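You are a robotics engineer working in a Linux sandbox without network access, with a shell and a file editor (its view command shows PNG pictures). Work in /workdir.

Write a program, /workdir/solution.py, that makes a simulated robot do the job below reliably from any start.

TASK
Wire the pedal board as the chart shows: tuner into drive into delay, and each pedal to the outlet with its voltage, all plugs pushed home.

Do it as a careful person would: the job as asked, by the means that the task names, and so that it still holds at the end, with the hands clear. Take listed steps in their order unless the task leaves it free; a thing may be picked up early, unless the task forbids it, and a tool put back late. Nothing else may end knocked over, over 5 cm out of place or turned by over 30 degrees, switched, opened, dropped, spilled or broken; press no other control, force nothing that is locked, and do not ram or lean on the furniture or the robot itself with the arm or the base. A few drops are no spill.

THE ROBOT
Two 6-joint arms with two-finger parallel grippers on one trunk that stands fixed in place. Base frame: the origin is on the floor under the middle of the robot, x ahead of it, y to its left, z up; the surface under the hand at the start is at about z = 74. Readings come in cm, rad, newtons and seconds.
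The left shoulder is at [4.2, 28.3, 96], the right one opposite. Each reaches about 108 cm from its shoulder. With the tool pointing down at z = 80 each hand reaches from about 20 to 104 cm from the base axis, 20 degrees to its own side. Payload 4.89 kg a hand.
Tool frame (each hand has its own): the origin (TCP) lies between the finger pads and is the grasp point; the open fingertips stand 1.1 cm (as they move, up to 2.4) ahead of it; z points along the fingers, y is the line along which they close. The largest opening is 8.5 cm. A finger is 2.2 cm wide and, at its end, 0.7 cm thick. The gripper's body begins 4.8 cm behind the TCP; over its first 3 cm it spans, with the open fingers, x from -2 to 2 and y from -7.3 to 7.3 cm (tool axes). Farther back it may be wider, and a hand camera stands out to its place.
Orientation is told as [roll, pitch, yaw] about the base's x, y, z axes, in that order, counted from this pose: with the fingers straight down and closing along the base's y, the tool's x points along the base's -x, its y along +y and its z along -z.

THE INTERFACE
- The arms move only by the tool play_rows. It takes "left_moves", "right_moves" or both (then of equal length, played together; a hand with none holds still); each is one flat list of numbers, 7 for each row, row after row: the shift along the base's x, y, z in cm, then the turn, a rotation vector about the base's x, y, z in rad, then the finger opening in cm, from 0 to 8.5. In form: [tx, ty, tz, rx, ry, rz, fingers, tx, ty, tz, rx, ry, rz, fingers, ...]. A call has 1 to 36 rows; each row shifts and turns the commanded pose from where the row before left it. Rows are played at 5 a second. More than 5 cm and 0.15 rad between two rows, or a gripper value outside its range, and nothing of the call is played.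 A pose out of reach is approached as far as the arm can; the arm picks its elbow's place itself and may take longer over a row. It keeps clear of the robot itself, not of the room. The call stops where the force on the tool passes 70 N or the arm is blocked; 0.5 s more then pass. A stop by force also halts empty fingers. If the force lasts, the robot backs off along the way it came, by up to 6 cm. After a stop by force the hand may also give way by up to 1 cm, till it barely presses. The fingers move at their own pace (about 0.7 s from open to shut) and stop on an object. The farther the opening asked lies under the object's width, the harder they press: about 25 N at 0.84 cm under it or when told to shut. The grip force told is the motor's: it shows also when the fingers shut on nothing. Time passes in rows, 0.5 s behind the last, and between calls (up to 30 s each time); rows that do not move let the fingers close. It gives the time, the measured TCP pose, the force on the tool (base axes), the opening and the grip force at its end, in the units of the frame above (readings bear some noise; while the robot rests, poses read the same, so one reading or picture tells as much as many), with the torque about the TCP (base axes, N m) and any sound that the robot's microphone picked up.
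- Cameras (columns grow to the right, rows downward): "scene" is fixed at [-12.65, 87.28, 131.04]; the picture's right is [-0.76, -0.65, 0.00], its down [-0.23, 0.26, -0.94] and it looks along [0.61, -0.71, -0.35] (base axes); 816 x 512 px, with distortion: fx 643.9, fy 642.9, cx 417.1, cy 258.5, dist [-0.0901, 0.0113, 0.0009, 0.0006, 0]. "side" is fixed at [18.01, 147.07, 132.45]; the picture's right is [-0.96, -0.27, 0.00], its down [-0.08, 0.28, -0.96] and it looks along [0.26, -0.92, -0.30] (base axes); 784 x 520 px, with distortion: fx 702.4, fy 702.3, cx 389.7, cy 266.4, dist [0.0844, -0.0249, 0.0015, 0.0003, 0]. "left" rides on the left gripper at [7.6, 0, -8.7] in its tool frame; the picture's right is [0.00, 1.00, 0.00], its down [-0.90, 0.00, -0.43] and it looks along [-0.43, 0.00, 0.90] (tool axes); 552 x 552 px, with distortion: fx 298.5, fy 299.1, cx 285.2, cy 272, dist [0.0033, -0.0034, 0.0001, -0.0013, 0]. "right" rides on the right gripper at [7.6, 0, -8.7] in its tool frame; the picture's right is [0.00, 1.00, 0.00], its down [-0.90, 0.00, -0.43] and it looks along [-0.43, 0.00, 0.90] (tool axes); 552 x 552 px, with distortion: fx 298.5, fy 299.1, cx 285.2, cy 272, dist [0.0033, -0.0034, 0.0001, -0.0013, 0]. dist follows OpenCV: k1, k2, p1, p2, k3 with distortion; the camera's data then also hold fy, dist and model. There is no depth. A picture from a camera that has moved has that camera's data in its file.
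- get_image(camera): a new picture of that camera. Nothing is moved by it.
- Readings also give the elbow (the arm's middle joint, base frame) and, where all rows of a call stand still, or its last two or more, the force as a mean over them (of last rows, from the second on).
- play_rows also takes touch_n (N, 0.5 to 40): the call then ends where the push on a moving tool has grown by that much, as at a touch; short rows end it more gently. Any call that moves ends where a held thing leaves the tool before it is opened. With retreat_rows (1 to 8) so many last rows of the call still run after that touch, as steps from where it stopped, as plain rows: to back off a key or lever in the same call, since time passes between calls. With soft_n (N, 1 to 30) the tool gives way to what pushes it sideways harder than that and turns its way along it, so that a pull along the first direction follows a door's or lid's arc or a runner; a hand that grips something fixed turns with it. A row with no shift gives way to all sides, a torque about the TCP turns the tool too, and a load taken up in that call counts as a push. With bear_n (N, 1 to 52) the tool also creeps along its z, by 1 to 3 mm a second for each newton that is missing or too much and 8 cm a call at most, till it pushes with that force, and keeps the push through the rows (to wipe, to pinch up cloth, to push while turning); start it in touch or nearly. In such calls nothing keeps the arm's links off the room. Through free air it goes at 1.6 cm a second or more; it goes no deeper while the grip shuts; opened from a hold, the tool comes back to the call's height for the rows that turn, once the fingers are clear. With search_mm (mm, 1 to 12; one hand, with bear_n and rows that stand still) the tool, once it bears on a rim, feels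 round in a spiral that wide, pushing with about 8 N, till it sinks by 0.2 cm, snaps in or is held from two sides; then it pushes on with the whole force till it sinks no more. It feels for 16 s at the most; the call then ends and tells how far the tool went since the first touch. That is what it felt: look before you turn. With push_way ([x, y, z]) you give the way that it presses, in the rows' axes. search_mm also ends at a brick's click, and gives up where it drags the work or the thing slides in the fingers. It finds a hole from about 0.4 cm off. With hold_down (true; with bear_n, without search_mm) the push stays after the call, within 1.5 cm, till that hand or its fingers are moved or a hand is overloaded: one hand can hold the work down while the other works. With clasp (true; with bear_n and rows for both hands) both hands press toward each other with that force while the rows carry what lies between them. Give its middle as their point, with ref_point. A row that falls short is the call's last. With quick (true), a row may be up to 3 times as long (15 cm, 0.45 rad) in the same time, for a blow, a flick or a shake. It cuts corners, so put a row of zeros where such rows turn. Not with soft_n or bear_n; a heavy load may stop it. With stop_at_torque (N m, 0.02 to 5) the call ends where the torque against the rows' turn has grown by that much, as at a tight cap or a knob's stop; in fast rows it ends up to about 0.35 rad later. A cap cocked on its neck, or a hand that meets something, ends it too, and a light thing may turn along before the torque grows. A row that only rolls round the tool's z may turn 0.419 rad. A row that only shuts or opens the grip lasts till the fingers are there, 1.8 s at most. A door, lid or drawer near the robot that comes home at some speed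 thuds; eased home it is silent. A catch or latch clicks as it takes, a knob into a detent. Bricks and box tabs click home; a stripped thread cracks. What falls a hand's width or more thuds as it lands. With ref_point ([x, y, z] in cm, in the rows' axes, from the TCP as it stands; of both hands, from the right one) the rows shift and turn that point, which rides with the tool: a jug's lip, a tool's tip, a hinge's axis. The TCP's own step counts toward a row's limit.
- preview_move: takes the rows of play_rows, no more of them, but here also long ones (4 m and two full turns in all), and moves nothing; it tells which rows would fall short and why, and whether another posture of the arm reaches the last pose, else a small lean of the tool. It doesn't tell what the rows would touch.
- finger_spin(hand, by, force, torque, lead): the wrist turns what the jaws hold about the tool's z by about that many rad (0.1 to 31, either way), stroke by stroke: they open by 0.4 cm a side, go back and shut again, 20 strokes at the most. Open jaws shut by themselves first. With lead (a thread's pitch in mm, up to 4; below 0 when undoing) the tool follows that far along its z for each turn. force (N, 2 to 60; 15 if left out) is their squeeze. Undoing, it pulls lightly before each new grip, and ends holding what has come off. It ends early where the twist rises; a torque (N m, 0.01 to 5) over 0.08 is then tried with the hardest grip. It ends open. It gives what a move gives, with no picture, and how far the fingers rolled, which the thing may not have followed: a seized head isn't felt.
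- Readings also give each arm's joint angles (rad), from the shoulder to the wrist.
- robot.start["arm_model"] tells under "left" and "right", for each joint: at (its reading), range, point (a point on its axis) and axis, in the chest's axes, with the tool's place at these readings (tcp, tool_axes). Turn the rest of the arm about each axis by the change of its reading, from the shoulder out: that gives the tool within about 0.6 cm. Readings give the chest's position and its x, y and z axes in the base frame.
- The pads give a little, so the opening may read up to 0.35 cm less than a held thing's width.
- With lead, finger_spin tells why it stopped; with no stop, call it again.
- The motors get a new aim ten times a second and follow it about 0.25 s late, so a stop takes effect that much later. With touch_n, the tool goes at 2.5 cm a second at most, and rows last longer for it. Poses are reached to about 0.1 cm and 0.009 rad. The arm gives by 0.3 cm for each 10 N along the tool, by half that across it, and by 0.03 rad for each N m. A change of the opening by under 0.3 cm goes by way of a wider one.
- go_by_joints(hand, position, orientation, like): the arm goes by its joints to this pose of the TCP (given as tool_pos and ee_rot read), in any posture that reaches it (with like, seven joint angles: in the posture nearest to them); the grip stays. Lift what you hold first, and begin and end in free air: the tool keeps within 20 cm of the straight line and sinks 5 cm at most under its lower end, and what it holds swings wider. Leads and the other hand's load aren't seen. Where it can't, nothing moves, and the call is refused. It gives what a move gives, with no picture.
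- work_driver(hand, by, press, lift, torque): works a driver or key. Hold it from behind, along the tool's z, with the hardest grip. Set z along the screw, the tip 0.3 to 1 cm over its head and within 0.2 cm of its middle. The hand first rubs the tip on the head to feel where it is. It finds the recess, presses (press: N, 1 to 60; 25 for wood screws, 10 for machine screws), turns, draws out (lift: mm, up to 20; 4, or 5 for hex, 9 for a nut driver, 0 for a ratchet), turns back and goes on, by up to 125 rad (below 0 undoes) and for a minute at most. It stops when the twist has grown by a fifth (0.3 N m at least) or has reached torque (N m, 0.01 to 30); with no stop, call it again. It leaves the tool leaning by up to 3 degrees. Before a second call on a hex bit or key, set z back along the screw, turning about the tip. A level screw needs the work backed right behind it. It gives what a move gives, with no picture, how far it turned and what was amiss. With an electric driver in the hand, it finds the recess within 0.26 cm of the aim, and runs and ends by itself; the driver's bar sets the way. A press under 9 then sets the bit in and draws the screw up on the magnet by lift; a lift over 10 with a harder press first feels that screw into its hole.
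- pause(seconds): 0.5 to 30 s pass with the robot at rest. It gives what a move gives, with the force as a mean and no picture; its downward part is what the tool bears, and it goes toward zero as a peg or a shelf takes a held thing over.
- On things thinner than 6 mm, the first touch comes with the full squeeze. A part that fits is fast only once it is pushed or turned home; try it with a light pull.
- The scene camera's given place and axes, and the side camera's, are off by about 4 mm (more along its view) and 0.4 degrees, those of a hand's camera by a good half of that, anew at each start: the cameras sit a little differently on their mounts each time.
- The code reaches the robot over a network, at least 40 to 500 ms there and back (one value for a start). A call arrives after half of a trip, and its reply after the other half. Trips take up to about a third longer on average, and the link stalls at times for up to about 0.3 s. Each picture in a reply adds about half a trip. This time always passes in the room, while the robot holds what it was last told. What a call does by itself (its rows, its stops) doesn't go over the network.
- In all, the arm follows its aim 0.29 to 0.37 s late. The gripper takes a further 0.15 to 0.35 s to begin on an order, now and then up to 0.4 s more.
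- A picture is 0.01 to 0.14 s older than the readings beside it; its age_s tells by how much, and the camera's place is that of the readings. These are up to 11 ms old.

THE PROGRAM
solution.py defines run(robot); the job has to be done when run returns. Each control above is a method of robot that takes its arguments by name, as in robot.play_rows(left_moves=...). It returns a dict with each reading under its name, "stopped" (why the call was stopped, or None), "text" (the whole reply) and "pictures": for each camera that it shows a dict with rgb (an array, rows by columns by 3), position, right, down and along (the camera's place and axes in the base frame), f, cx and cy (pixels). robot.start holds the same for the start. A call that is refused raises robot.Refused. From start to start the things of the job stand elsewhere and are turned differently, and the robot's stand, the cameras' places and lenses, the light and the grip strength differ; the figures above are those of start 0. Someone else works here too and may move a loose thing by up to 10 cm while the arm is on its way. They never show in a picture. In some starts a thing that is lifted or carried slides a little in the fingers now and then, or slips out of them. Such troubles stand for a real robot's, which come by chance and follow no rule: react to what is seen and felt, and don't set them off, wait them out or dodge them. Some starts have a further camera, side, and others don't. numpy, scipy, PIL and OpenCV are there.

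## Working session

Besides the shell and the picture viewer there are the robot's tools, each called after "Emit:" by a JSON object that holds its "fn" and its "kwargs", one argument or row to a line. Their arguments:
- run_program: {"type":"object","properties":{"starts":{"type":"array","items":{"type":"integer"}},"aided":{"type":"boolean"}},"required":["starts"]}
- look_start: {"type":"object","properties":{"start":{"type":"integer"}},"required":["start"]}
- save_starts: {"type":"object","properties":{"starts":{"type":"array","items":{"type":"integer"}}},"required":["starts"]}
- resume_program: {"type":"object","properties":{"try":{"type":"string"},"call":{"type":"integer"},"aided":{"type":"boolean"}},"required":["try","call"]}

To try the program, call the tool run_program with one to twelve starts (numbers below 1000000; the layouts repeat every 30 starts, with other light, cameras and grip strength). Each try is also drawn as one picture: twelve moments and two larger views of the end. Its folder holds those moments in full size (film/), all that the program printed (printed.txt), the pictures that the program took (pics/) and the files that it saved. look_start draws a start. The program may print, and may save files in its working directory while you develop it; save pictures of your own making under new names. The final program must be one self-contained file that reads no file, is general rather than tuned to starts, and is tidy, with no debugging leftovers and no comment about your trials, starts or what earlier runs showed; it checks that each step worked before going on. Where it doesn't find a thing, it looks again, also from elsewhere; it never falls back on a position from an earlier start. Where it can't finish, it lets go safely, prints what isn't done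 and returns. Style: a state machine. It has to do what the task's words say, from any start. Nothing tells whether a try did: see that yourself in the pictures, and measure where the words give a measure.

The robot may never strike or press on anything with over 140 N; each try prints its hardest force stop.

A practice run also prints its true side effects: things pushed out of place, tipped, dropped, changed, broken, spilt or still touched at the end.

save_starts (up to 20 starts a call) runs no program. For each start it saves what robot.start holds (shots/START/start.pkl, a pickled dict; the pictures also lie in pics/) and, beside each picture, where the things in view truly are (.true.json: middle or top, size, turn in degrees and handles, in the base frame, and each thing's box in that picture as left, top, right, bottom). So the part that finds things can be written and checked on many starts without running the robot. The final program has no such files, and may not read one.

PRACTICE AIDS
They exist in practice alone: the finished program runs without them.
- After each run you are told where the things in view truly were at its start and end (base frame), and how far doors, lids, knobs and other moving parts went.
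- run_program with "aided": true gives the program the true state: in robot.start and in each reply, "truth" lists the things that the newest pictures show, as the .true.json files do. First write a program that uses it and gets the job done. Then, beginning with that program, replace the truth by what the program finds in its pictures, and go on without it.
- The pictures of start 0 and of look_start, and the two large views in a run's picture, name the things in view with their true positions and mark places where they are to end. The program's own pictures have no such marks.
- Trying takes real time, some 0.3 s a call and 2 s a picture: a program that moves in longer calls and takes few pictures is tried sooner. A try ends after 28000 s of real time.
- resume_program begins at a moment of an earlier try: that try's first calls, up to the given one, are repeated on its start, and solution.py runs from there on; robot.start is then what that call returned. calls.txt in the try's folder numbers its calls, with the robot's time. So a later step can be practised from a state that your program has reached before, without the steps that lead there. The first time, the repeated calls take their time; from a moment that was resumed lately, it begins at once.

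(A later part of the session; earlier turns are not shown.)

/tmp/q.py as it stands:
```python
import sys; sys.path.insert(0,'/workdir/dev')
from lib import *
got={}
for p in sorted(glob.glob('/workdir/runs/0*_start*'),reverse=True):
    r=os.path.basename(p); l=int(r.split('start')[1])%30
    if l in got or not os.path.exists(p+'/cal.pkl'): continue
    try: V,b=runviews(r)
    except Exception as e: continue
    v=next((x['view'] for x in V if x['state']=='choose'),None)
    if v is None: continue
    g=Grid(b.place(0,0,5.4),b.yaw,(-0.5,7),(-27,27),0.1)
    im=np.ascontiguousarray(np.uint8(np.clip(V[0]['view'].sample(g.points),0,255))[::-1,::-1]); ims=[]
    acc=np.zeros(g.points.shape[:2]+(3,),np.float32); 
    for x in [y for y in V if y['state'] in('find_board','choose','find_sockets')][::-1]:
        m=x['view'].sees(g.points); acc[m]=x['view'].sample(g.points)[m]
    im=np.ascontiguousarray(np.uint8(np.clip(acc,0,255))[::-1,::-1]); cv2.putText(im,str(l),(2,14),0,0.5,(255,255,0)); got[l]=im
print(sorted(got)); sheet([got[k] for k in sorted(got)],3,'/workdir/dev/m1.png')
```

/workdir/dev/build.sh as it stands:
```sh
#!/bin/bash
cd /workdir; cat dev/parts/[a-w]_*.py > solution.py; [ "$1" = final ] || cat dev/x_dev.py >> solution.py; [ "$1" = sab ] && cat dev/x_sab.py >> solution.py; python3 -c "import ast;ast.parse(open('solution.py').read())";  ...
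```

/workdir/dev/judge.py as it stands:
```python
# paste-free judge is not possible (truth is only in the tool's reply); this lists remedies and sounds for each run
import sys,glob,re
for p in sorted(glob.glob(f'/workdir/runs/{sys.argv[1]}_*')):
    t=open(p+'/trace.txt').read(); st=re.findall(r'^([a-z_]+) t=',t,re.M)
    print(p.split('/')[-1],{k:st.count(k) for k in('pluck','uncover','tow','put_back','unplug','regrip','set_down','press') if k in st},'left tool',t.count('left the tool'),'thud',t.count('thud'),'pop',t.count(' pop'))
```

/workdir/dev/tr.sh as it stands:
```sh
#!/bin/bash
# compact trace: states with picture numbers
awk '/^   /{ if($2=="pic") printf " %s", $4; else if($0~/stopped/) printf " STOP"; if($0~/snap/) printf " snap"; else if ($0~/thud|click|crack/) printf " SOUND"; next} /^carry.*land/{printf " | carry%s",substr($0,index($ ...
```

View /workdir/dev/m1.png

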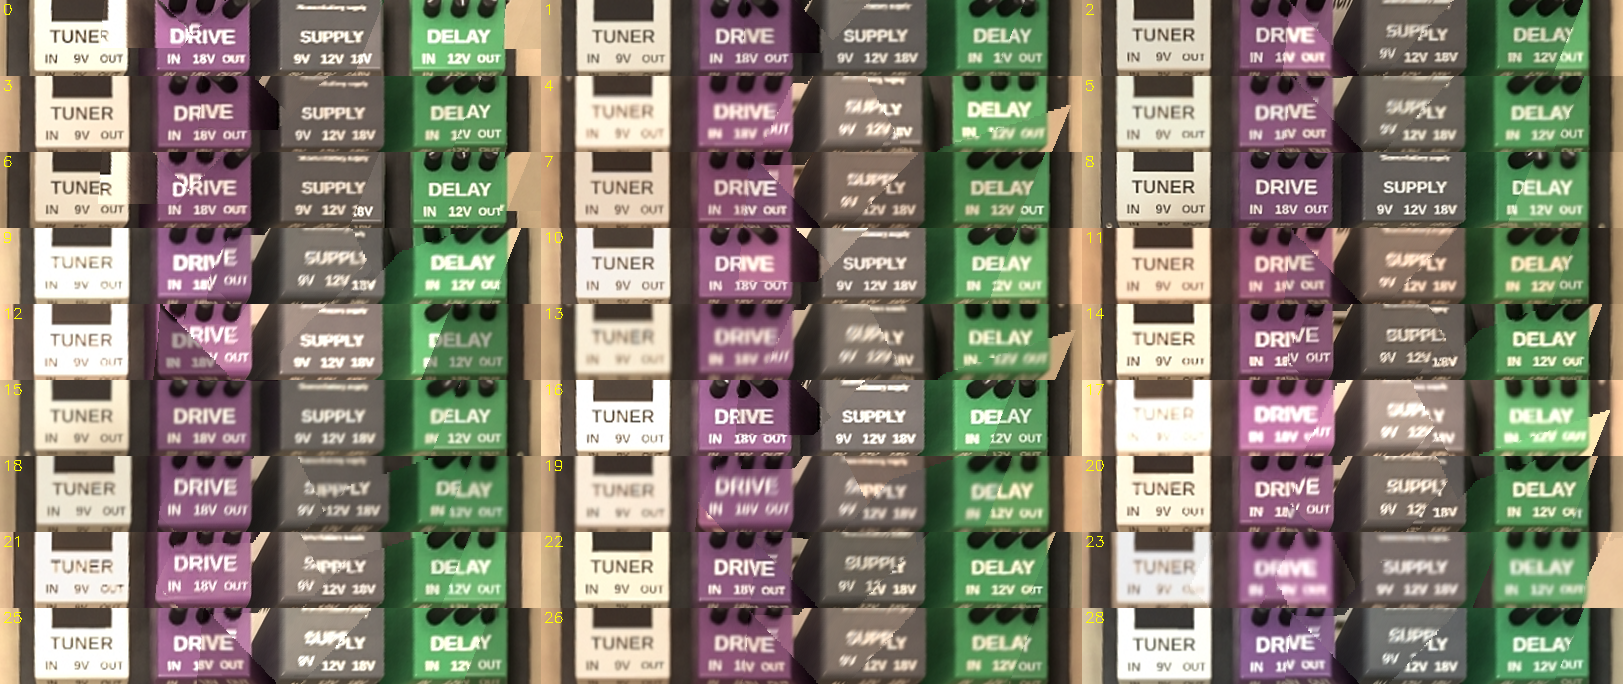

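Emit:
{"fn": "run_program", "kwargs": {
  "starts": [174,175,176,177,178,179,180,181,182,183,203,190]
}}

```text
start 174: the program ran to its end; ended at 651 s after 201 calls; force stops 0; side effects: none; picture: runs/027_start174/film.png
truly, at the start (base frame, cm): red patch lead middle [56.7, 15.9, 74.3]; jack plug middle [67.9, 22.2, 74.7], turned -83.0 degrees; jack plug middle [69.1, 12.6, 74.7], turned -83.0 degrees; blue patch lead middle [58.0, -5.1, 74.4]; jack plug middle [68.6, 1.9, 74.7], turned -80.0 degrees; jack plug middle [70.6, -7.5, 74.7], turned -78.0 degrees; power lead middle [61.5, 36.2, 74.2]; power plug middle [73.4, 35.9, 74.6], turned -115.0 degrees; power plug middle [69.3, 27.2, 74.6], turned -115.0 degrees; power lead middle [56.2, 4.3, 74.2]; power plug middle [67.7, 7.1, 74.6], turned -99.0 degrees; power plug middle [66.1, -2.3, 74.6], turned -99.0 degrees; power lead middle [48.9, -22.4, 74.2]; power plug middle [56.1, -13.0, 74.6], turned -61.0 degrees; power plug middle [60.7, -21.3, 74.6], turned -61.0 degrees
truly, at the end (base frame, cm): red patch lead middle [64.0, 14.8, 75.7]; jack plug middle [75.7, 18.0, 77.4], turned -90.0 degrees; jack plug middle [75.7, 11.8, 77.4], turned -90.0 degrees; blue patch lead middle [64.9, -4.1, 75.7]; jack plug middle [75.7, 5.8, 77.4], turned -90.0 degrees; jack plug middle [75.7, -13.8, 77.4], turned -90.0 degrees; power lead middle [65.4, 9.9, 76.2]; power plug middle [75.1, 21.0, 77.4], turned -90.0 degrees; power plug middle [75.1, -1.0, 77.4], turned -90.0 degrees; power lead middle [64.8, 0.6, 75.5]; power plug middle [75.1, 8.8, 77.4], turned -90.0 degrees; power plug middle [75.1, -7.0, 77.4], turned -90.0 degrees; power lead middle [64.5, -10.1, 75.6]; power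 plug middle [75.1, -4.0, 77.4], turned -90.0 degrees; power plug middle [75.1, -16.8, 77.4], turned -90.0 degrees
All ten plugs are home.
651.2 {'lay_out': 3}

start 175: the program ran to its end; ended at 623 s after 213 calls; force stops 0; side effects: none; picture: runs/027_start175/film.png
truly, at the start (base frame, cm): red patch lead middle [48.1, 6.0, 74.3]; jack plug middle [59.6, 11.5, 74.7], turned -86.0 degrees; jack plug middle [60.3, 2.0, 74.7], turned -86.0 degrees; blue patch lead middle [53.9, -16.9, 74.4]; jack plug middle [63.4, -8.5, 74.7], turned -71.0 degrees; jack plug middle [66.7, -17.5, 74.7], turned -70.0 degrees; power lead middle [56.7, 26.6, 74.2]; power plug middle [68.2, 29.4, 74.6], turned -100.0 degrees; power plug middle [66.5, 19.9, 74.6], turned -100.0 degrees; power lead middle [59.9, -7.2, 74.2]; power plug middle [68.1, 1.4, 74.6], turned -67.0 degrees; power plug middle [71.8, -7.4, 74.6], turned -67.0 degrees; power lead middle [57.7, -34.6, 74.2]; power plug middle [68.0, -28.6, 74.6], turned -84.0 degrees; power plug middle [69.0, -38.2, 74.6], turned -84.0 degrees
truly, at the end (base frame, cm): red patch lead middle [64.0, 15.1, 75.7]; jack plug middle [75.7, 18.0, 77.4], turned -90.0 degrees; jack plug middle [75.7, 11.8, 77.4], turned -90.0 degrees; blue patch lead middle [64.9, -3.8, 75.7]; jack plug middle [75.7, 5.8, 77.4], turned -90.0 degrees; jack plug middle [75.7, -13.8, 77.4], turned -90.0 degrees; power lead middle [65.5, 10.6, 76.4]; power plug middle [75.1, -1.0, 77.4], turned -90.0 degrees; power plug middle [75.1, 21.0, 77.4], turned 90.0 degrees; power lead middle [64.7, 1.0, 75.6]; power plug middle [75.1, 8.8, 77.4], turned -90.0 degrees; power plug middle [75.1, -7.0, 77.4], turned -90.0 degrees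; power lead middle [64.5, -10.1, 75.7]; power plug middle [75.1, -4.0, 77.4], turned -90.0 degrees; power plug middle [75.1, -16.8, 77.4], turned -90.0 degrees
All ten plugs are home.
623.1 {'pluck': 1, 'set_down': 1, 'lay_out': 3}

start 176: the program ran to its end; ended at 667 s after 213 calls; force stops 0; side effects: none; picture: runs/027_start176/film.png
truly, at the start (base frame, cm): red patch lead middle [51.6, 17.7, 74.4]; jack plug middle [63.2, 23.2, 74.7], turned -86.0 degrees; jack plug middle [63.8, 13.6, 74.7], turned -86.0 degrees; blue patch lead middle [46.7, -1.2, 74.1]; jack plug middle [59.1, 1.8, 74.7], turned -98.0 degrees; jack plug middle [57.8, -7.6, 74.7], turned -98.0 degrees; power lead middle [52.2, 22.7, 74.2]; power plug middle [63.0, 27.7, 74.6], turned -90.0 degrees; power plug middle [63.1, 18.1, 74.6], turned -90.0 degrees; power lead middle [57.7, 0.8, 74.3]; power plug middle [67.1, 3.6, 74.6], turned -80.0 degrees; power plug middle [68.8, -5.9, 74.6], turned -80.0 degrees; power lead middle [60.1, -24.9, 74.2]; power plug middle [71.5, -21.6, 74.6], turned -98.0 degrees; power plug middle [70.2, -31.1, 74.6], turned -98.0 degrees
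truly, at the end (base frame, cm): red patch lead middle [64.0, 14.9, 75.7]; jack plug middle [75.7, 18.0, 77.4], turned -90.0 degrees; jack plug middle [75.7, 11.8, 77.4], turned -90.0 degrees; blue patch lead middle [64.9, -4.2, 75.7]; jack plug middle [75.7, 5.8, 77.4], turned -90.0 degrees; jack plug middle [75.7, -13.8, 77.4], turned -90.0 degrees; power lead middle [65.5, 10.5, 76.3]; power plug middle [75.1, -1.0, 77.4], turned -90.0 degrees; power plug middle [75.1, 21.0, 77.4], turned 90.0 degrees; power lead middle [65.5, -0.4, 75.4]; power plug middle [75.1, -7.0, 77.4], turned 90.0 degrees; power plug middle [75.1, 8.8, 77.4], turned -90.0 degrees; power lead middle [64.5, -10.1, 75.6]; power plug middle [75.1, -4.0, 77.4], turned -90.0 degrees; power plug middle [75.1, -16.8, 77.4], turned -90.0 degrees
All ten plugs are home.
666.8 {'pluck': 1, 'set_down': 1, 'lay_out': 3}

start 177: the program ran to its end; ended at 582 s after 202 calls; force stops 0; side effects: none; picture: runs/027_start177/film.png
truly, at the start (base frame, cm): red patch lead middle [47.3, 5.9, 74.2]; jack plug middle [59.3, 10.3, 74.7], turned -91.0 degrees; jack plug middle [59.1, 0.8, 74.7], turned -92.0 degrees; blue patch lead middle [54.8, -7.8, 74.4]; jack plug middle [67.4, -9.0, 74.7], turned -118.0 degrees; jack plug middle [63.1, -17.5, 74.7], turned -117.0 degrees; power lead middle [67.0, 42.5, 74.2]; power plug middle [78.7, 40.7, 74.6], turned -123.0 degrees; power plug middle [73.6, 32.6, 74.6], turned -123.0 degrees; power lead middle [60.5, 0.2, 74.2]; power plug middle [70.1, 7.1, 74.6], turned -78.0 degrees; power plug middle [72.1, -2.3, 74.6], turned -78.0 degrees; power lead middle [50.5, -29.7, 74.2]; power plug middle [60.8, -23.8, 74.6], turned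 -84.0 degrees; power plug middle [61.8, -33.3, 74.6], turned -84.0 degrees
truly, at the end (base frame, cm): red patch lead middle [64.0, 15.0, 75.7]; jack plug middle [75.7, 18.0, 77.4], turned -90.0 degrees; jack plug middle [75.7, 11.8, 77.4], turned -90.0 degrees; blue patch lead middle [64.9, -3.9, 75.7]; jack plug middle [75.7, 5.8, 77.4], turned -90.0 degrees; jack plug middle [75.7, -13.8, 77.4], turned -90.0 degrees; power lead middle [65.4, 9.9, 76.5]; power plug middle [75.1, 21.0, 77.4], turned -90.0 degrees; power plug middle [75.1, -1.0, 77.4], turned -90.0 degrees; power lead middle [64.7, 0.3, 76.0]; power plug middle [75.1, -7.0, 77.4], turned 90.0 degrees; power plug middle [75.1, 8.8, 77.4], turned -90.0 degrees; power lead middle [64.5, -10.1, 75.6]; power plug middle [75.1, -4.0, 77.4], turned -90.0 degrees; power plug middle [75.1, -16.8, 77.4], turned -90.0 degrees
All ten plugs are home.
581.5 {'lay_out': 3}

start 178: the program ran to its end; ended at 748 s after 251 calls; force stops 0; side effects: none; picture: runs/027_start178/film.png
truly, at the start (base frame, cm): red patch lead middle [48.7, 11.4, 74.4]; jack plug middle [61.2, 14.0, 74.7], turned -99.0 degrees; jack plug middle [59.6, 4.7, 74.7], turned -100.0 degrees; blue patch lead middle [48.8, -10.1, 74.3]; jack plug middle [60.6, -5.1, 74.7], turned -89.0 degrees; jack plug middle [60.8, -14.6, 74.7], turned -89.0 degrees; power lead middle [56.0, 20.0, 74.2]; power plug middle [64.0, 28.7, 74.6], turned -67.0 degrees; power plug middle [67.8, 19.9, 74.6], turned -67.0 degrees; power lead middle [60.7, 5.0, 74.2]; power plug middle [72.2, 7.7, 74.6], turned -101.0 degrees; power plug middle [70.5, -1.7, 74.6], turned -101.0 degrees; power lead middle [57.3, -23.2,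 74.2]; power plug middle [68.1, -18.4, 74.6], turned -90.0 degrees; power plug middle [68.1, -28.0, 74.6], turned -90.0 degrees
truly, at the end (base frame, cm): red patch lead middle [64.0, 15.0, 75.8]; jack plug middle [75.7, 18.0, 77.4], turned -90.0 degrees; jack plug middle [75.7, 11.8, 77.4], turned -90.0 degrees; blue patch lead middle [64.9, -3.9, 75.7]; jack plug middle [75.7, 5.8, 77.4], turned -90.0 degrees; jack plug middle [75.7, -13.8, 77.4], turned -90.0 degrees; power lead middle [65.6, 10.7, 76.9]; power plug middle [75.1, -1.0, 77.4], turned -90.0 degrees; power plug middle [75.1, 21.0, 77.4], turned 90.0 degrees; power lead middle [64.8, 0.1, 76.4]; power plug middle [75.1, -7.0, 77.4], turned 90.0 degrees; power plug middle [75.1, 8.8, 77.4], turned -90.0 degrees; power lead middle [64.5, -10.2, 75.6]; power plug middle [75.1, -4.0, 77.4], turned -90.0 degrees; power plug middle [75.1, -16.8, 77.4], turned -90.0 degrees
All ten plugs are home.
747.5 {'pluck': 3, 'set_down': 3, 'tow': 1, 'lay_out': 3}

start 179: the program ran to its end; ended at 561 s after 200 calls; force stops 0; side effects: none; picture: runs/027_start179/film.png
truly, at the start (base frame, cm): red patch lead middle [50.4, 11.4, 74.3]; jack plug middle [58.3, 21.3, 74.7], turned -59.0 degrees; jack plug middle [63.2, 13.0, 74.7], turned -63.0 degrees; blue patch lead middle [48.1, -8.0, 74.4]; jack plug middle [60.8, -9.7, 74.7], turned -117.0 degrees; jack plug middle [56.0, -17.9, 74.7], turned -120.0 degrees; power lead middle [47.7, 32.3, 74.2]; power plug middle [59.0, 35.9, 74.6], turned -96.0 degrees; power plug middle [58.0, 26.4, 74.6], turned -96.0 degrees; power lead middle [52.4, 0.8, 74.2]; power plug middle [62.8, 6.3, 74.6], turned -79.0 degrees; power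 plug middle [63.7, -3.1, 74.6], turned -87.0 degrees; power lead middle [61.4, -36.0, 74.2]; power plug middle [70.6, -28.4, 74.6], turned -74.0 degrees; power plug middle [73.2, -37.7, 74.6], turned -74.0 degrees
truly, at the end (base frame, cm): red patch lead middle [59.0, 14.8, 75.7]; jack plug middle [70.7, 18.0, 77.4], turned -90.0 degrees; jack plug middle [70.7, 11.8, 77.4], turned -90.0 degrees; blue patch lead middle [59.9, -3.9, 75.7]; jack plug middle [70.7, 5.8, 77.4], turned -90.0 degrees; jack plug middle [70.7, -13.8, 77.4], turned -90.0 degrees; power lead middle [60.4, 9.9, 76.4]; power plug middle [70.1, 21.0, 77.4], turned -90.0 degrees; power plug middle [70.1, -1.0, 77.4], turned -90.0 degrees; power lead middle [59.7, 0.3, 75.9]; power plug middle [70.1, -7.0, 77.4], turned 90.0 degrees; power plug middle [70.1, 8.8, 77.4], turned -90.0 degrees; power lead middle [59.5, -10.9, 76.3]; power plug middle [70.1, -16.8, 77.4], turned 90.0 degrees; power plug middle [70.1, -4.0, 77.4], turned -90.0 degrees
All ten plugs are home.
560.5 {'lay_out': 3}

start 180: the program ran to its end; ended at 596 s after 200 calls; force stops 0; side effects: none; picture: runs/027_start180/film.png
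truly, at the start (base frame, cm): red patch lead middle [49.1, 3.3, 74.3]; jack plug middle [59.0, 11.4, 74.7], turned -73.0 degrees; jack plug middle [61.9, 2.2, 74.7], turned -73.0 degrees; blue patch lead middle [47.7, -23.5, 74.3]; jack plug middle [59.8, -19.3, 74.7], turned -92.0 degrees; jack plug middle [59.4, -28.9, 74.7], turned -92.0 degrees; power lead middle [56.1, 25.0, 74.2]; power plug middle [65.8, 31.9, 74.6], turned -78.0 degrees; power plug middle [67.7, 22.5, 74.6], turned -78.0 degrees; power lead middle [52.3, -9.5, 74.2]; power plug middle [62.6, -3.5, 74.6], turned -84.0 degrees; power plug middle [63.6, -13.0, 74.6], turned -84.0 degrees; power lead middle [50.8, -44.7, 74.2]; power plug middle [56.4, -34.3, 74.6], turned -52.0 degrees; power plug middle [62.3, -41.9, 74.6], turned -52.0 degrees; wiring chart middle [98.2, 3.5, 87.3], turned -92.0 degrees
truly, at the end (base frame, cm): red patch lead middle [59.0, 4.8, 75.8]; jack plug middle [70.7, 8.0, 77.4], turned -90.0 degrees; jack plug middle [70.7, 1.8, 77.4], turned -90.0 degrees; blue patch lead middle [59.9, -13.8, 75.7]; jack plug middle [70.7, -4.2, 77.4], turned -90.0 degrees; jack plug middle [70.7, -23.8, 77.4], turned -90.0 degrees; power lead middle [60.4, -0.1, 76.4]; power plug middle [70.1, 11.0, 77.4], turned -90.0 degrees; power plug middle [70.1, -11.0, 77.4], turned -90.0 degrees; power lead middle [59.7, -9.8, 75.9]; power plug middle [70.1, -17.0, 77.4], turned 90.0 degrees; power plug middle [70.1, -1.2, 77.4], turned -90.0 degrees; power lead middle [59.5, -20.1, 75.7]; power plug middle [70.1, -14.0, 77.4], turned -90.0 degrees; power plug middle [70.1, -26.8, 77.4], turned -90.0 degrees
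All ten plugs are home.
595.6 {'lay_out': 3}

start 181: the program ran to its end; ended at 587 s after 200 calls; force stops 0; side effects: none; picture: runs/027_start181/film.png
truly, at the start (base frame, cm): red patch lead middle [50.2, 16.0, 74.3]; jack plug middle [62.1, 20.8, 74.7], turned -90.0 degrees; jack plug middle [62.1, 11.1, 74.7], turned -90.0 degrees; blue patch lead middle [53.0, -0.9, 74.4]; jack plug middle [65.1, 3.0, 74.7], turned -94.0 degrees; jack plug middle [64.4, -6.7, 74.7], turned -94.0 degrees; power lead middle [55.4, 31.0, 74.2]; power plug middle [63.2, 40.0, 74.6], turned -65.0 degrees; power plug middle [67.3, 31.3, 74.6], turned -65.0 degrees; power lead middle [49.5, -5.8, 74.2]; power plug middle [60.4, -1.0, 74.6], turned -89.0 degrees; power plug middle [60.3, -10.6, 74.6], turned -90.0 degrees; power lead middle [53.8, -32.1, 74.2]; power plug middle [60.2, -22.1, 74.6], turned -56.0 degrees; power plug middle [65.5, -30.1, 74.6], turned -56.0 degrees; wiring chart middle [100.5, 8.6, 87.3], turned -90.0 degrees
truly, at the end (base frame, cm): red patch lead middle [59.0, 14.7, 75.7]; jack plug middle [70.7, 18.0, 77.4], turned -90.0 degrees; jack plug middle [70.7, 11.8, 77.4], turned -90.0 degrees; blue patch lead middle [59.9, -4.1, 75.7]; jack plug middle [70.7, 5.8, 77.4], turned -90.0 degrees; jack plug middle [70.7, -13.8, 77.4], turned -90.0 degrees; power lead middle [60.4, 9.9, 76.2]; power plug middle [70.1, 21.0, 77.4], turned -90.0 degrees; power plug middle [70.1, -1.0, 77.4], turned -90.0 degrees; power lead middle [59.8, 1.2, 75.4]; power plug middle [70.1, 8.8, 77.4], turned -90.0 degrees; power plug middle [70.1, -7.0, 77.4], turned -90.0 degrees; power lead middle [59.5, -10.1, 75.7]; power plug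 middle [70.1, -4.0, 77.4], turned -90.0 degrees; power plug middle [70.1, -16.8, 77.4], turned -90.0 degrees
All ten plugs are home.
586.7 {'lay_out': 3}

start 182: the program ran to its end; ended at 622 s after 216 calls; force stops 0; side effects: none; picture: runs/027_start182/film.png
truly, at the start (base frame, cm): red patch lead middle [58.0, 17.3, 74.3]; jack plug middle [70.3, 20.9, 74.7], turned -96.0 degrees; jack plug middle [69.3, 11.3, 74.7], turned -96.0 degrees; blue patch lead middle [51.1, -5.8, 74.4]; jack plug middle [61.2, 1.8, 74.7], turned -77.0 degrees; jack plug middle [63.8, -7.4, 74.7], turned -74.0 degrees; power lead middle [65.6, 42.0, 74.2]; power plug middle [77.3, 40.0, 74.6], turned -123.0 degrees; power plug middle [72.1, 32.0, 74.6], turned -123.0 degrees; power lead middle [53.4, 3.2, 74.2]; power plug middle [64.8, 6.4, 74.6], turned -97.0 degrees; power plug middle [63.4, -3.1, 74.6], turned -94.0 degrees; power lead middle [52.7, -21.8, 74.2]; power plug middle [61.7, -14.1, 74.6], turned -73.0 degrees; power plug middle [64.5, -23.3, 74.6], turned -73.0 degrees
truly, at the end (base frame, cm): red patch lead middle [64.0, 14.8, 75.7]; jack plug middle [75.7, 18.0, 77.4], turned -90.0 degrees; jack plug middle [75.7, 11.8, 77.4], turned -90.0 degrees; blue patch lead middle [64.7, -4.0, 76.3]; jack plug middle [75.7, 5.8, 77.4], turned -89.0 degrees; jack plug middle [75.7, -13.8, 77.4], turned -90.0 degrees; power lead middle [65.4, 9.8, 76.4]; power plug middle [75.1, 21.0, 77.4], turned -90.0 degrees; power plug middle [75.1, -1.0, 77.4], turned -90.0 degrees; power lead middle [64.8, 1.7, 76.1]; power plug middle [75.1, -7.0, 77.4], turned -90.0 degrees; power plug middle [75.1, 8.8, 77.4], turned 90.0 degrees;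 power lead middle [64.5, -10.3, 75.9]; power plug middle [75.1, -4.0, 77.4], turned -90.0 degrees; power plug middle [75.1, -16.8, 77.4], turned -90.0 degrees
All ten plugs are home.
622.3 {'lay_out': 4, 'put_back': 1}

start 183: the program ran to its end; ended at 571 s after 204 calls; force stops 0; side effects: none; picture: runs/027_start183/film.png
truly, at the start (base frame, cm): red patch lead middle [50.2, 10.8, 74.4]; jack plug middle [63.0, 11.8, 74.7], turned -108.0 degrees; jack plug middle [60.0, 2.7, 74.7], turned -105.0 degrees; blue patch lead middle [52.4, -16.8, 74.3]; jack plug middle [62.1, -8.4, 74.7], turned -71.0 degrees; jack plug middle [65.2, -17.5, 74.7], turned -71.0 degrees; power lead middle [62.2, 40.9, 74.2]; power plug middle [73.9, 42.6, 74.6], turned -106.0 degrees; power plug middle [71.3, 33.3, 74.6], turned -106.0 degrees; power lead middle [50.8, 1.1, 74.2]; power plug middle [61.2, 6.9, 74.6], turned -87.0 degrees; power plug middle [62.1, -2.7, 74.6], turned -85.0 degrees; power lead middle [64.0, -29.0, 74.2]; power plug middle [75.9, -28.4, 74.6], turned -111.0 degrees; power plug middle [72.5, -37.3, 74.6], turned -111.0 degrees
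truly, at the end (base frame, cm): red patch lead middle [59.0, 15.0, 75.7]; jack plug middle [70.7, 18.0, 77.4], turned -90.0 degrees; jack plug middle [70.7, 11.8, 77.4], turned -90.0 degrees; blue patch lead middle [59.9, -3.9, 75.7]; jack plug middle [70.7, 5.8, 77.4], turned -90.0 degrees; jack plug middle [70.7, -13.8, 77.4], turned -90.0 degrees; power lead middle [60.4, 9.9, 76.2]; power plug middle [70.1, 21.0, 77.4], turned -90.0 degrees; power plug middle [70.1, -1.0, 77.4], turned -90.0 degrees; power lead middle [59.8, 0.2, 75.8]; power plug middle [70.1, -7.0, 77.4], turned 90.0 degrees; power plug middle [70.1, 8.8, 77.4], turned -90.0 degrees; power lead middle [59.5, -10.8, 76.2]; power plug middle [70.1, -16.8, 77.4], turned 90.0 degrees; power plug middle [70.1, -4.0, 77.4], turned -90.0 degrees
All ten plugs are home.
571.4 {'lay_out': 3}

start 203: the program ran to its end; ended at 686 s after 230 calls; force stops 0; side effects: none; picture: runs/027_start203/film.png
truly, at the start (base frame, cm): red patch lead middle [55.8, 5.1, 74.4]; jack plug middle [66.6, 11.8, 74.7], turned -80.0 degrees; jack plug middle [68.3, 2.4, 74.7], turned -80.0 degrees; blue patch lead middle [53.5, -16.3, 74.3]; jack plug middle [63.7, -8.5, 74.7], turned -74.0 degrees; jack plug middle [66.2, -17.8, 74.7], turned -74.0 degrees; power lead middle [63.3, 9.5, 74.2]; power plug middle [72.6, 16.9, 74.6], turned -75.0 degrees; power plug middle [75.1, 7.6, 74.6], turned -75.0 degrees; power lead middle [64.8, -12.2, 74.2]; power plug middle [74.5, -6.1, 74.6], turned -78.0 degrees; power plug middle [76.6, -15.4, 74.6], turned -78.0 degrees; power lead middle [62.1, -31.7, 74.2]; power plug middle [71.8, -24.8, 74.6], turned -79.0 degrees; power plug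 middle [73.7, -34.2, 74.6], turned -79.0 degrees
truly, at the end (base frame, cm): red patch lead middle [69.0, 4.8, 75.8]; jack plug middle [80.7, 8.0, 77.4], turned -90.0 degrees; jack plug middle [80.7, 1.8, 77.4], turned -90.0 degrees; blue patch lead middle [69.9, -14.2, 75.7]; jack plug middle [80.7, -4.2, 77.4], turned -90.0 degrees; jack plug middle [80.7, -23.8, 77.4], turned -90.0 degrees; power lead middle [70.6, -0.3, 75.7]; power plug middle [80.1, 11.0, 77.4], turned -90.0 degrees; power plug middle [80.1, -11.0, 77.4], turned -90.0 degrees; power lead middle [69.9, -10.2, 75.8]; power plug middle [80.1, -17.0, 77.4], turned 90.0 degrees; power plug middle [80.1, -1.2, 77.4], turned -90.0 degrees; power lead middle [69.5, -20.9, 76.3]; power plug middle [80.1, -26.8, 77.4], turned 90.0 degrees; power plug middle [80.1, -14.0, 77.4], turned -90.0 degrees
All ten plugs are home.
685.6 {'pluck': 2, 'set_down': 2, 'lay_out': 3}

start 190: the program ran to its end; ended at 739 s after 261 calls; force stops 0; side effects: none; picture: runs/027_start190/film.png
truly, at the start (base frame, cm): red patch lead middle [46.9, 12.0, 74.4]; jack plug middle [56.6, 21.0, 74.7], turned -68.0 degrees; jack plug middle [59.5, 11.2, 74.7], turned -69.0 degrees; blue patch lead middle [41.8, -0.7, 74.1]; jack plug middle [54.3, 1.9, 74.7], turned -100.0 degrees; jack plug middle [52.7, -7.4, 74.7], turned -100.0 degrees; power lead middle [56.3, 23.7, 74.2]; power plug middle [67.3, 28.3, 74.6], turned -91.0 degrees; power plug middle [67.1, 18.7, 74.6], turned -91.0 degrees; power lead middle [52.5, 4.4, 74.2]; power plug middle [64.2, 6.1, 74.6], turned -105.0 degrees; power plug middle [61.7, -3.1, 74.6], turned -105.0 degrees; power lead middle [54.1, -13.3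, 74.2]; power plug middle [66.5, -13.6, 74.6], turned -121.0 degrees; power plug middle [61.5, -21.8, 74.6], turned -121.0 degrees; wiring chart middle [100.1, 0.2, 87.3], turned -86.0 degrees
truly, at the end (base frame, cm): red patch lead middle [59.0, 14.7, 75.8]; jack plug middle [70.7, 18.0, 77.4], turned -90.0 degrees; jack plug middle [70.7, 11.8, 77.4], turned -90.0 degrees; blue patch lead middle [59.9, -3.7, 75.7]; jack plug middle [70.7, 5.8, 77.4], turned -90.0 degrees; jack plug middle [70.7, -13.8, 77.4], turned -90.0 degrees; power lead middle [60.5, 10.6, 76.4]; power plug middle [70.1, -1.0, 77.4], turned -90.0 degrees; power plug middle [70.1, 21.0, 77.4], turned 90.0 degrees; power lead middle [59.8, 0.5, 75.5]; power plug middle [70.1, 8.8, 77.4], turned -90.0 degrees; power plug middle [70.1, -7.0, 77.4], turned -90.0 degrees; power lead middle [59.6, -10.3, 76.6]; power plug middle [70.1, -16.8, 77.4], turned 90.0 degrees; power plug middle [70.1, -4.0, 77.4], turned -90.0 degrees
All ten plugs are home.
739.0 {'regrip': 1, 'set_down': 2, 'pluck': 1, 'lay_out': 4, 'unplug': 1}
```

```bash
cd /workdir; python3 dev/judge.py 027; dev/tr.sh 027_start190 | cut -c1-330; sed -i 's/if l in got or/if l in got or l not in (24,27,29) or/' /tmp/q.py; python3 /tmp/q.py; for r in runs/027_*; do awk '/^trace/{t=1;n=0;next} /^[a-z]/{if(t)printf "%d ",n; t=0} / pic /{n++} END{print ""}' $r/trace.txt; done; dev/build.sh sab
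```

```text
027_start174 {} left tool 0 thud 0 pop 0
027_start175 {'pluck': 1, 'set_down': 1} left tool 0 thud 0 pop 0
027_start176 {'pluck': 1, 'set_down': 1} left tool 0 thud 0 pop 0
027_start177 {} left tool 0 thud 0 pop 0
027_start178 {'pluck': 3, 'tow': 1, 'set_down': 3} left tool 0 thud 0 pop 0
027_start179 {} left tool 0 thud 0 pop 0
027_start180 {} left tool 0 thud 0 pop 0
027_start181 {} left tool 0 thud 0 pop 0
027_start182 {'put_back': 1} left tool 0 thud 0 pop 0
027_start183 {} left tool 0 thud 0 pop 0
027_start190 {'pluck': 1, 'unplug': 1, 'regrip': 1, 'set_down': 2} left tool 0 thud 0 pop 1
027_start203 {'pluck': 2, 'set_down': 2} left tool 0 thud 0 pop 0
 | find_board t=0  #1 #2 | find_sockets t=1.1  #3 | measure_sockets t=3.6  #4 #5 #6 #7 #8 #9 #10 #11
choose t=29.9  #12 | inspect  drive in red [60.4 11.5] yaw 0.35 sc 0.93 sure 1.0 #13 | grasp | carry #14 | insert seat -0.15 drop 1.85 snap | release | ## drive in: home
choose t=65.6  #15 | inspect  tuner out red [57.5 22.8] yaw 0.63 sc 0.89 sure 6.5 #16 | grasp | carry #17 | regrip | set_down
choose t=97.2  #18 | inspect  tuner out red [62.4 15.1] yaw 0.02 sc 0.88 sure 6.4 #19 | grasp | carry #20 | insert seat -0.03 drop 1.77 snap | release | ## tuner out: home
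choose t=131.2  | trace t=131.2 
choose t=131.2  #21 | inspect  drive out blue [55.1 1.8] yaw -0.17 sc 0.96 sure 1.0 #22 | grasp | carry #23 | insert seat 0.02 drop 1.87 snap | release | ## drive out: home
choose t=165.0  #24 | inspect  delay in blue [53.5 -7.6] yaw -0.18 sc 0.99 sure 6.6 #25 | pluck | set_down STOP
choose t=198.1  #26 | inspect  delay in blue [ 59.6 -14.2] yaw -0.57 sc 0.88 sure 4.7 #27 | grasp | carry #28 | insert seat -0.13 drop 1.83 snap | release | ## delay in: home
choose t=230.7  | trace t=230.7 
choose t=230.7  #29 #30 | inspect  supply 18V black [63.1 -3.7] yaw -0.26 sc 0.95 sure 1.0 #31 | grasp | lay_out | carry land [ 53.5 -21.2] #32 | insert seat -0.13 drop 1.91 snap | release | ## drive 18V: home
choose t=325.2  #33 | inspect  supply 18V black [ 53.8 -22.1] yaw -1.40 sc 0.95 sure 2.1 #34 | unplug t=336.1  | lay_out | carry land [48.5 11. ] #35 | insert seat 0.12 drop 1.81 snap | release | ## supply 18V: home
choose t=416.6  | check t=416.6  #36 #37 #38
choose t=424.8  #39 | inspect  drive 18V black [50.7 8.6] yaw 1.10 sc 1.03 sure 2.5 #40 | grasp | carry #41 | insert seat 0.11 drop 1.88 snap | release | ## drive 18V: home
choose t=464.6  | trace t=464.6  #42
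choose t=466.5  #43 #44 #45 | inspect  delay 12V black [ 62.6 -22.7] yaw -0.68 sc 0.98 sure 1.0 #46 | grasp | lay_out | carry land [ 59.5 -36. ] #47 | insert seat -0.09 drop 1.85 snap | release | ## supply 12V: home
choose t=566.4  #48 | inspect  delay 12V black [ 59.4 -37.1] yaw -1.18 sc 0.98 sure 3.2 #49 | grasp | carry #50 | insert seat -0.12 drop 1.95 snap | release | ## delay 12V: home
choose t=604.3  | trace t=604.3  #51
choose t=606.1  #52 #53 | inspect  tuner 9V black [68.8 28.2] yaw -0.01 sc 1.04 sure 1.0 #54 | grasp | lay_out | carry land [60.4 31. ] #55 | insert seat -0.22 drop 1.84 snap | release | ## supply 9V: home
choose t=693.1  #56 | inspect  tuner 9V black [59.4 31.8] yaw 1.30 sc 1.04 sure 4.9 #57 | grasp | carry #58 | insert seat -0.12 drop 1.86 snap | release | ## tuner 9V: home
choose t=727.9  | trace t=727.9 
choose t=727.9  | check t=727.9  #59 #60 #61 #62 | finish t=736.6  | ## All ten plugs are home.
[24, 27, 29]
0 0 1 1 0 
0 0 1 1 0 
0 0 1 1 0 
0 0 1 1 0 
0 0 1 1 0 
0 0 1 1 0 
0 0 1 1 0 
0 0 1 1 0 
0 0 1 1 0 
0 0 1 1 0 
0 0 1 1 0 
0 0 1 1 0 
1670 solution.py
```

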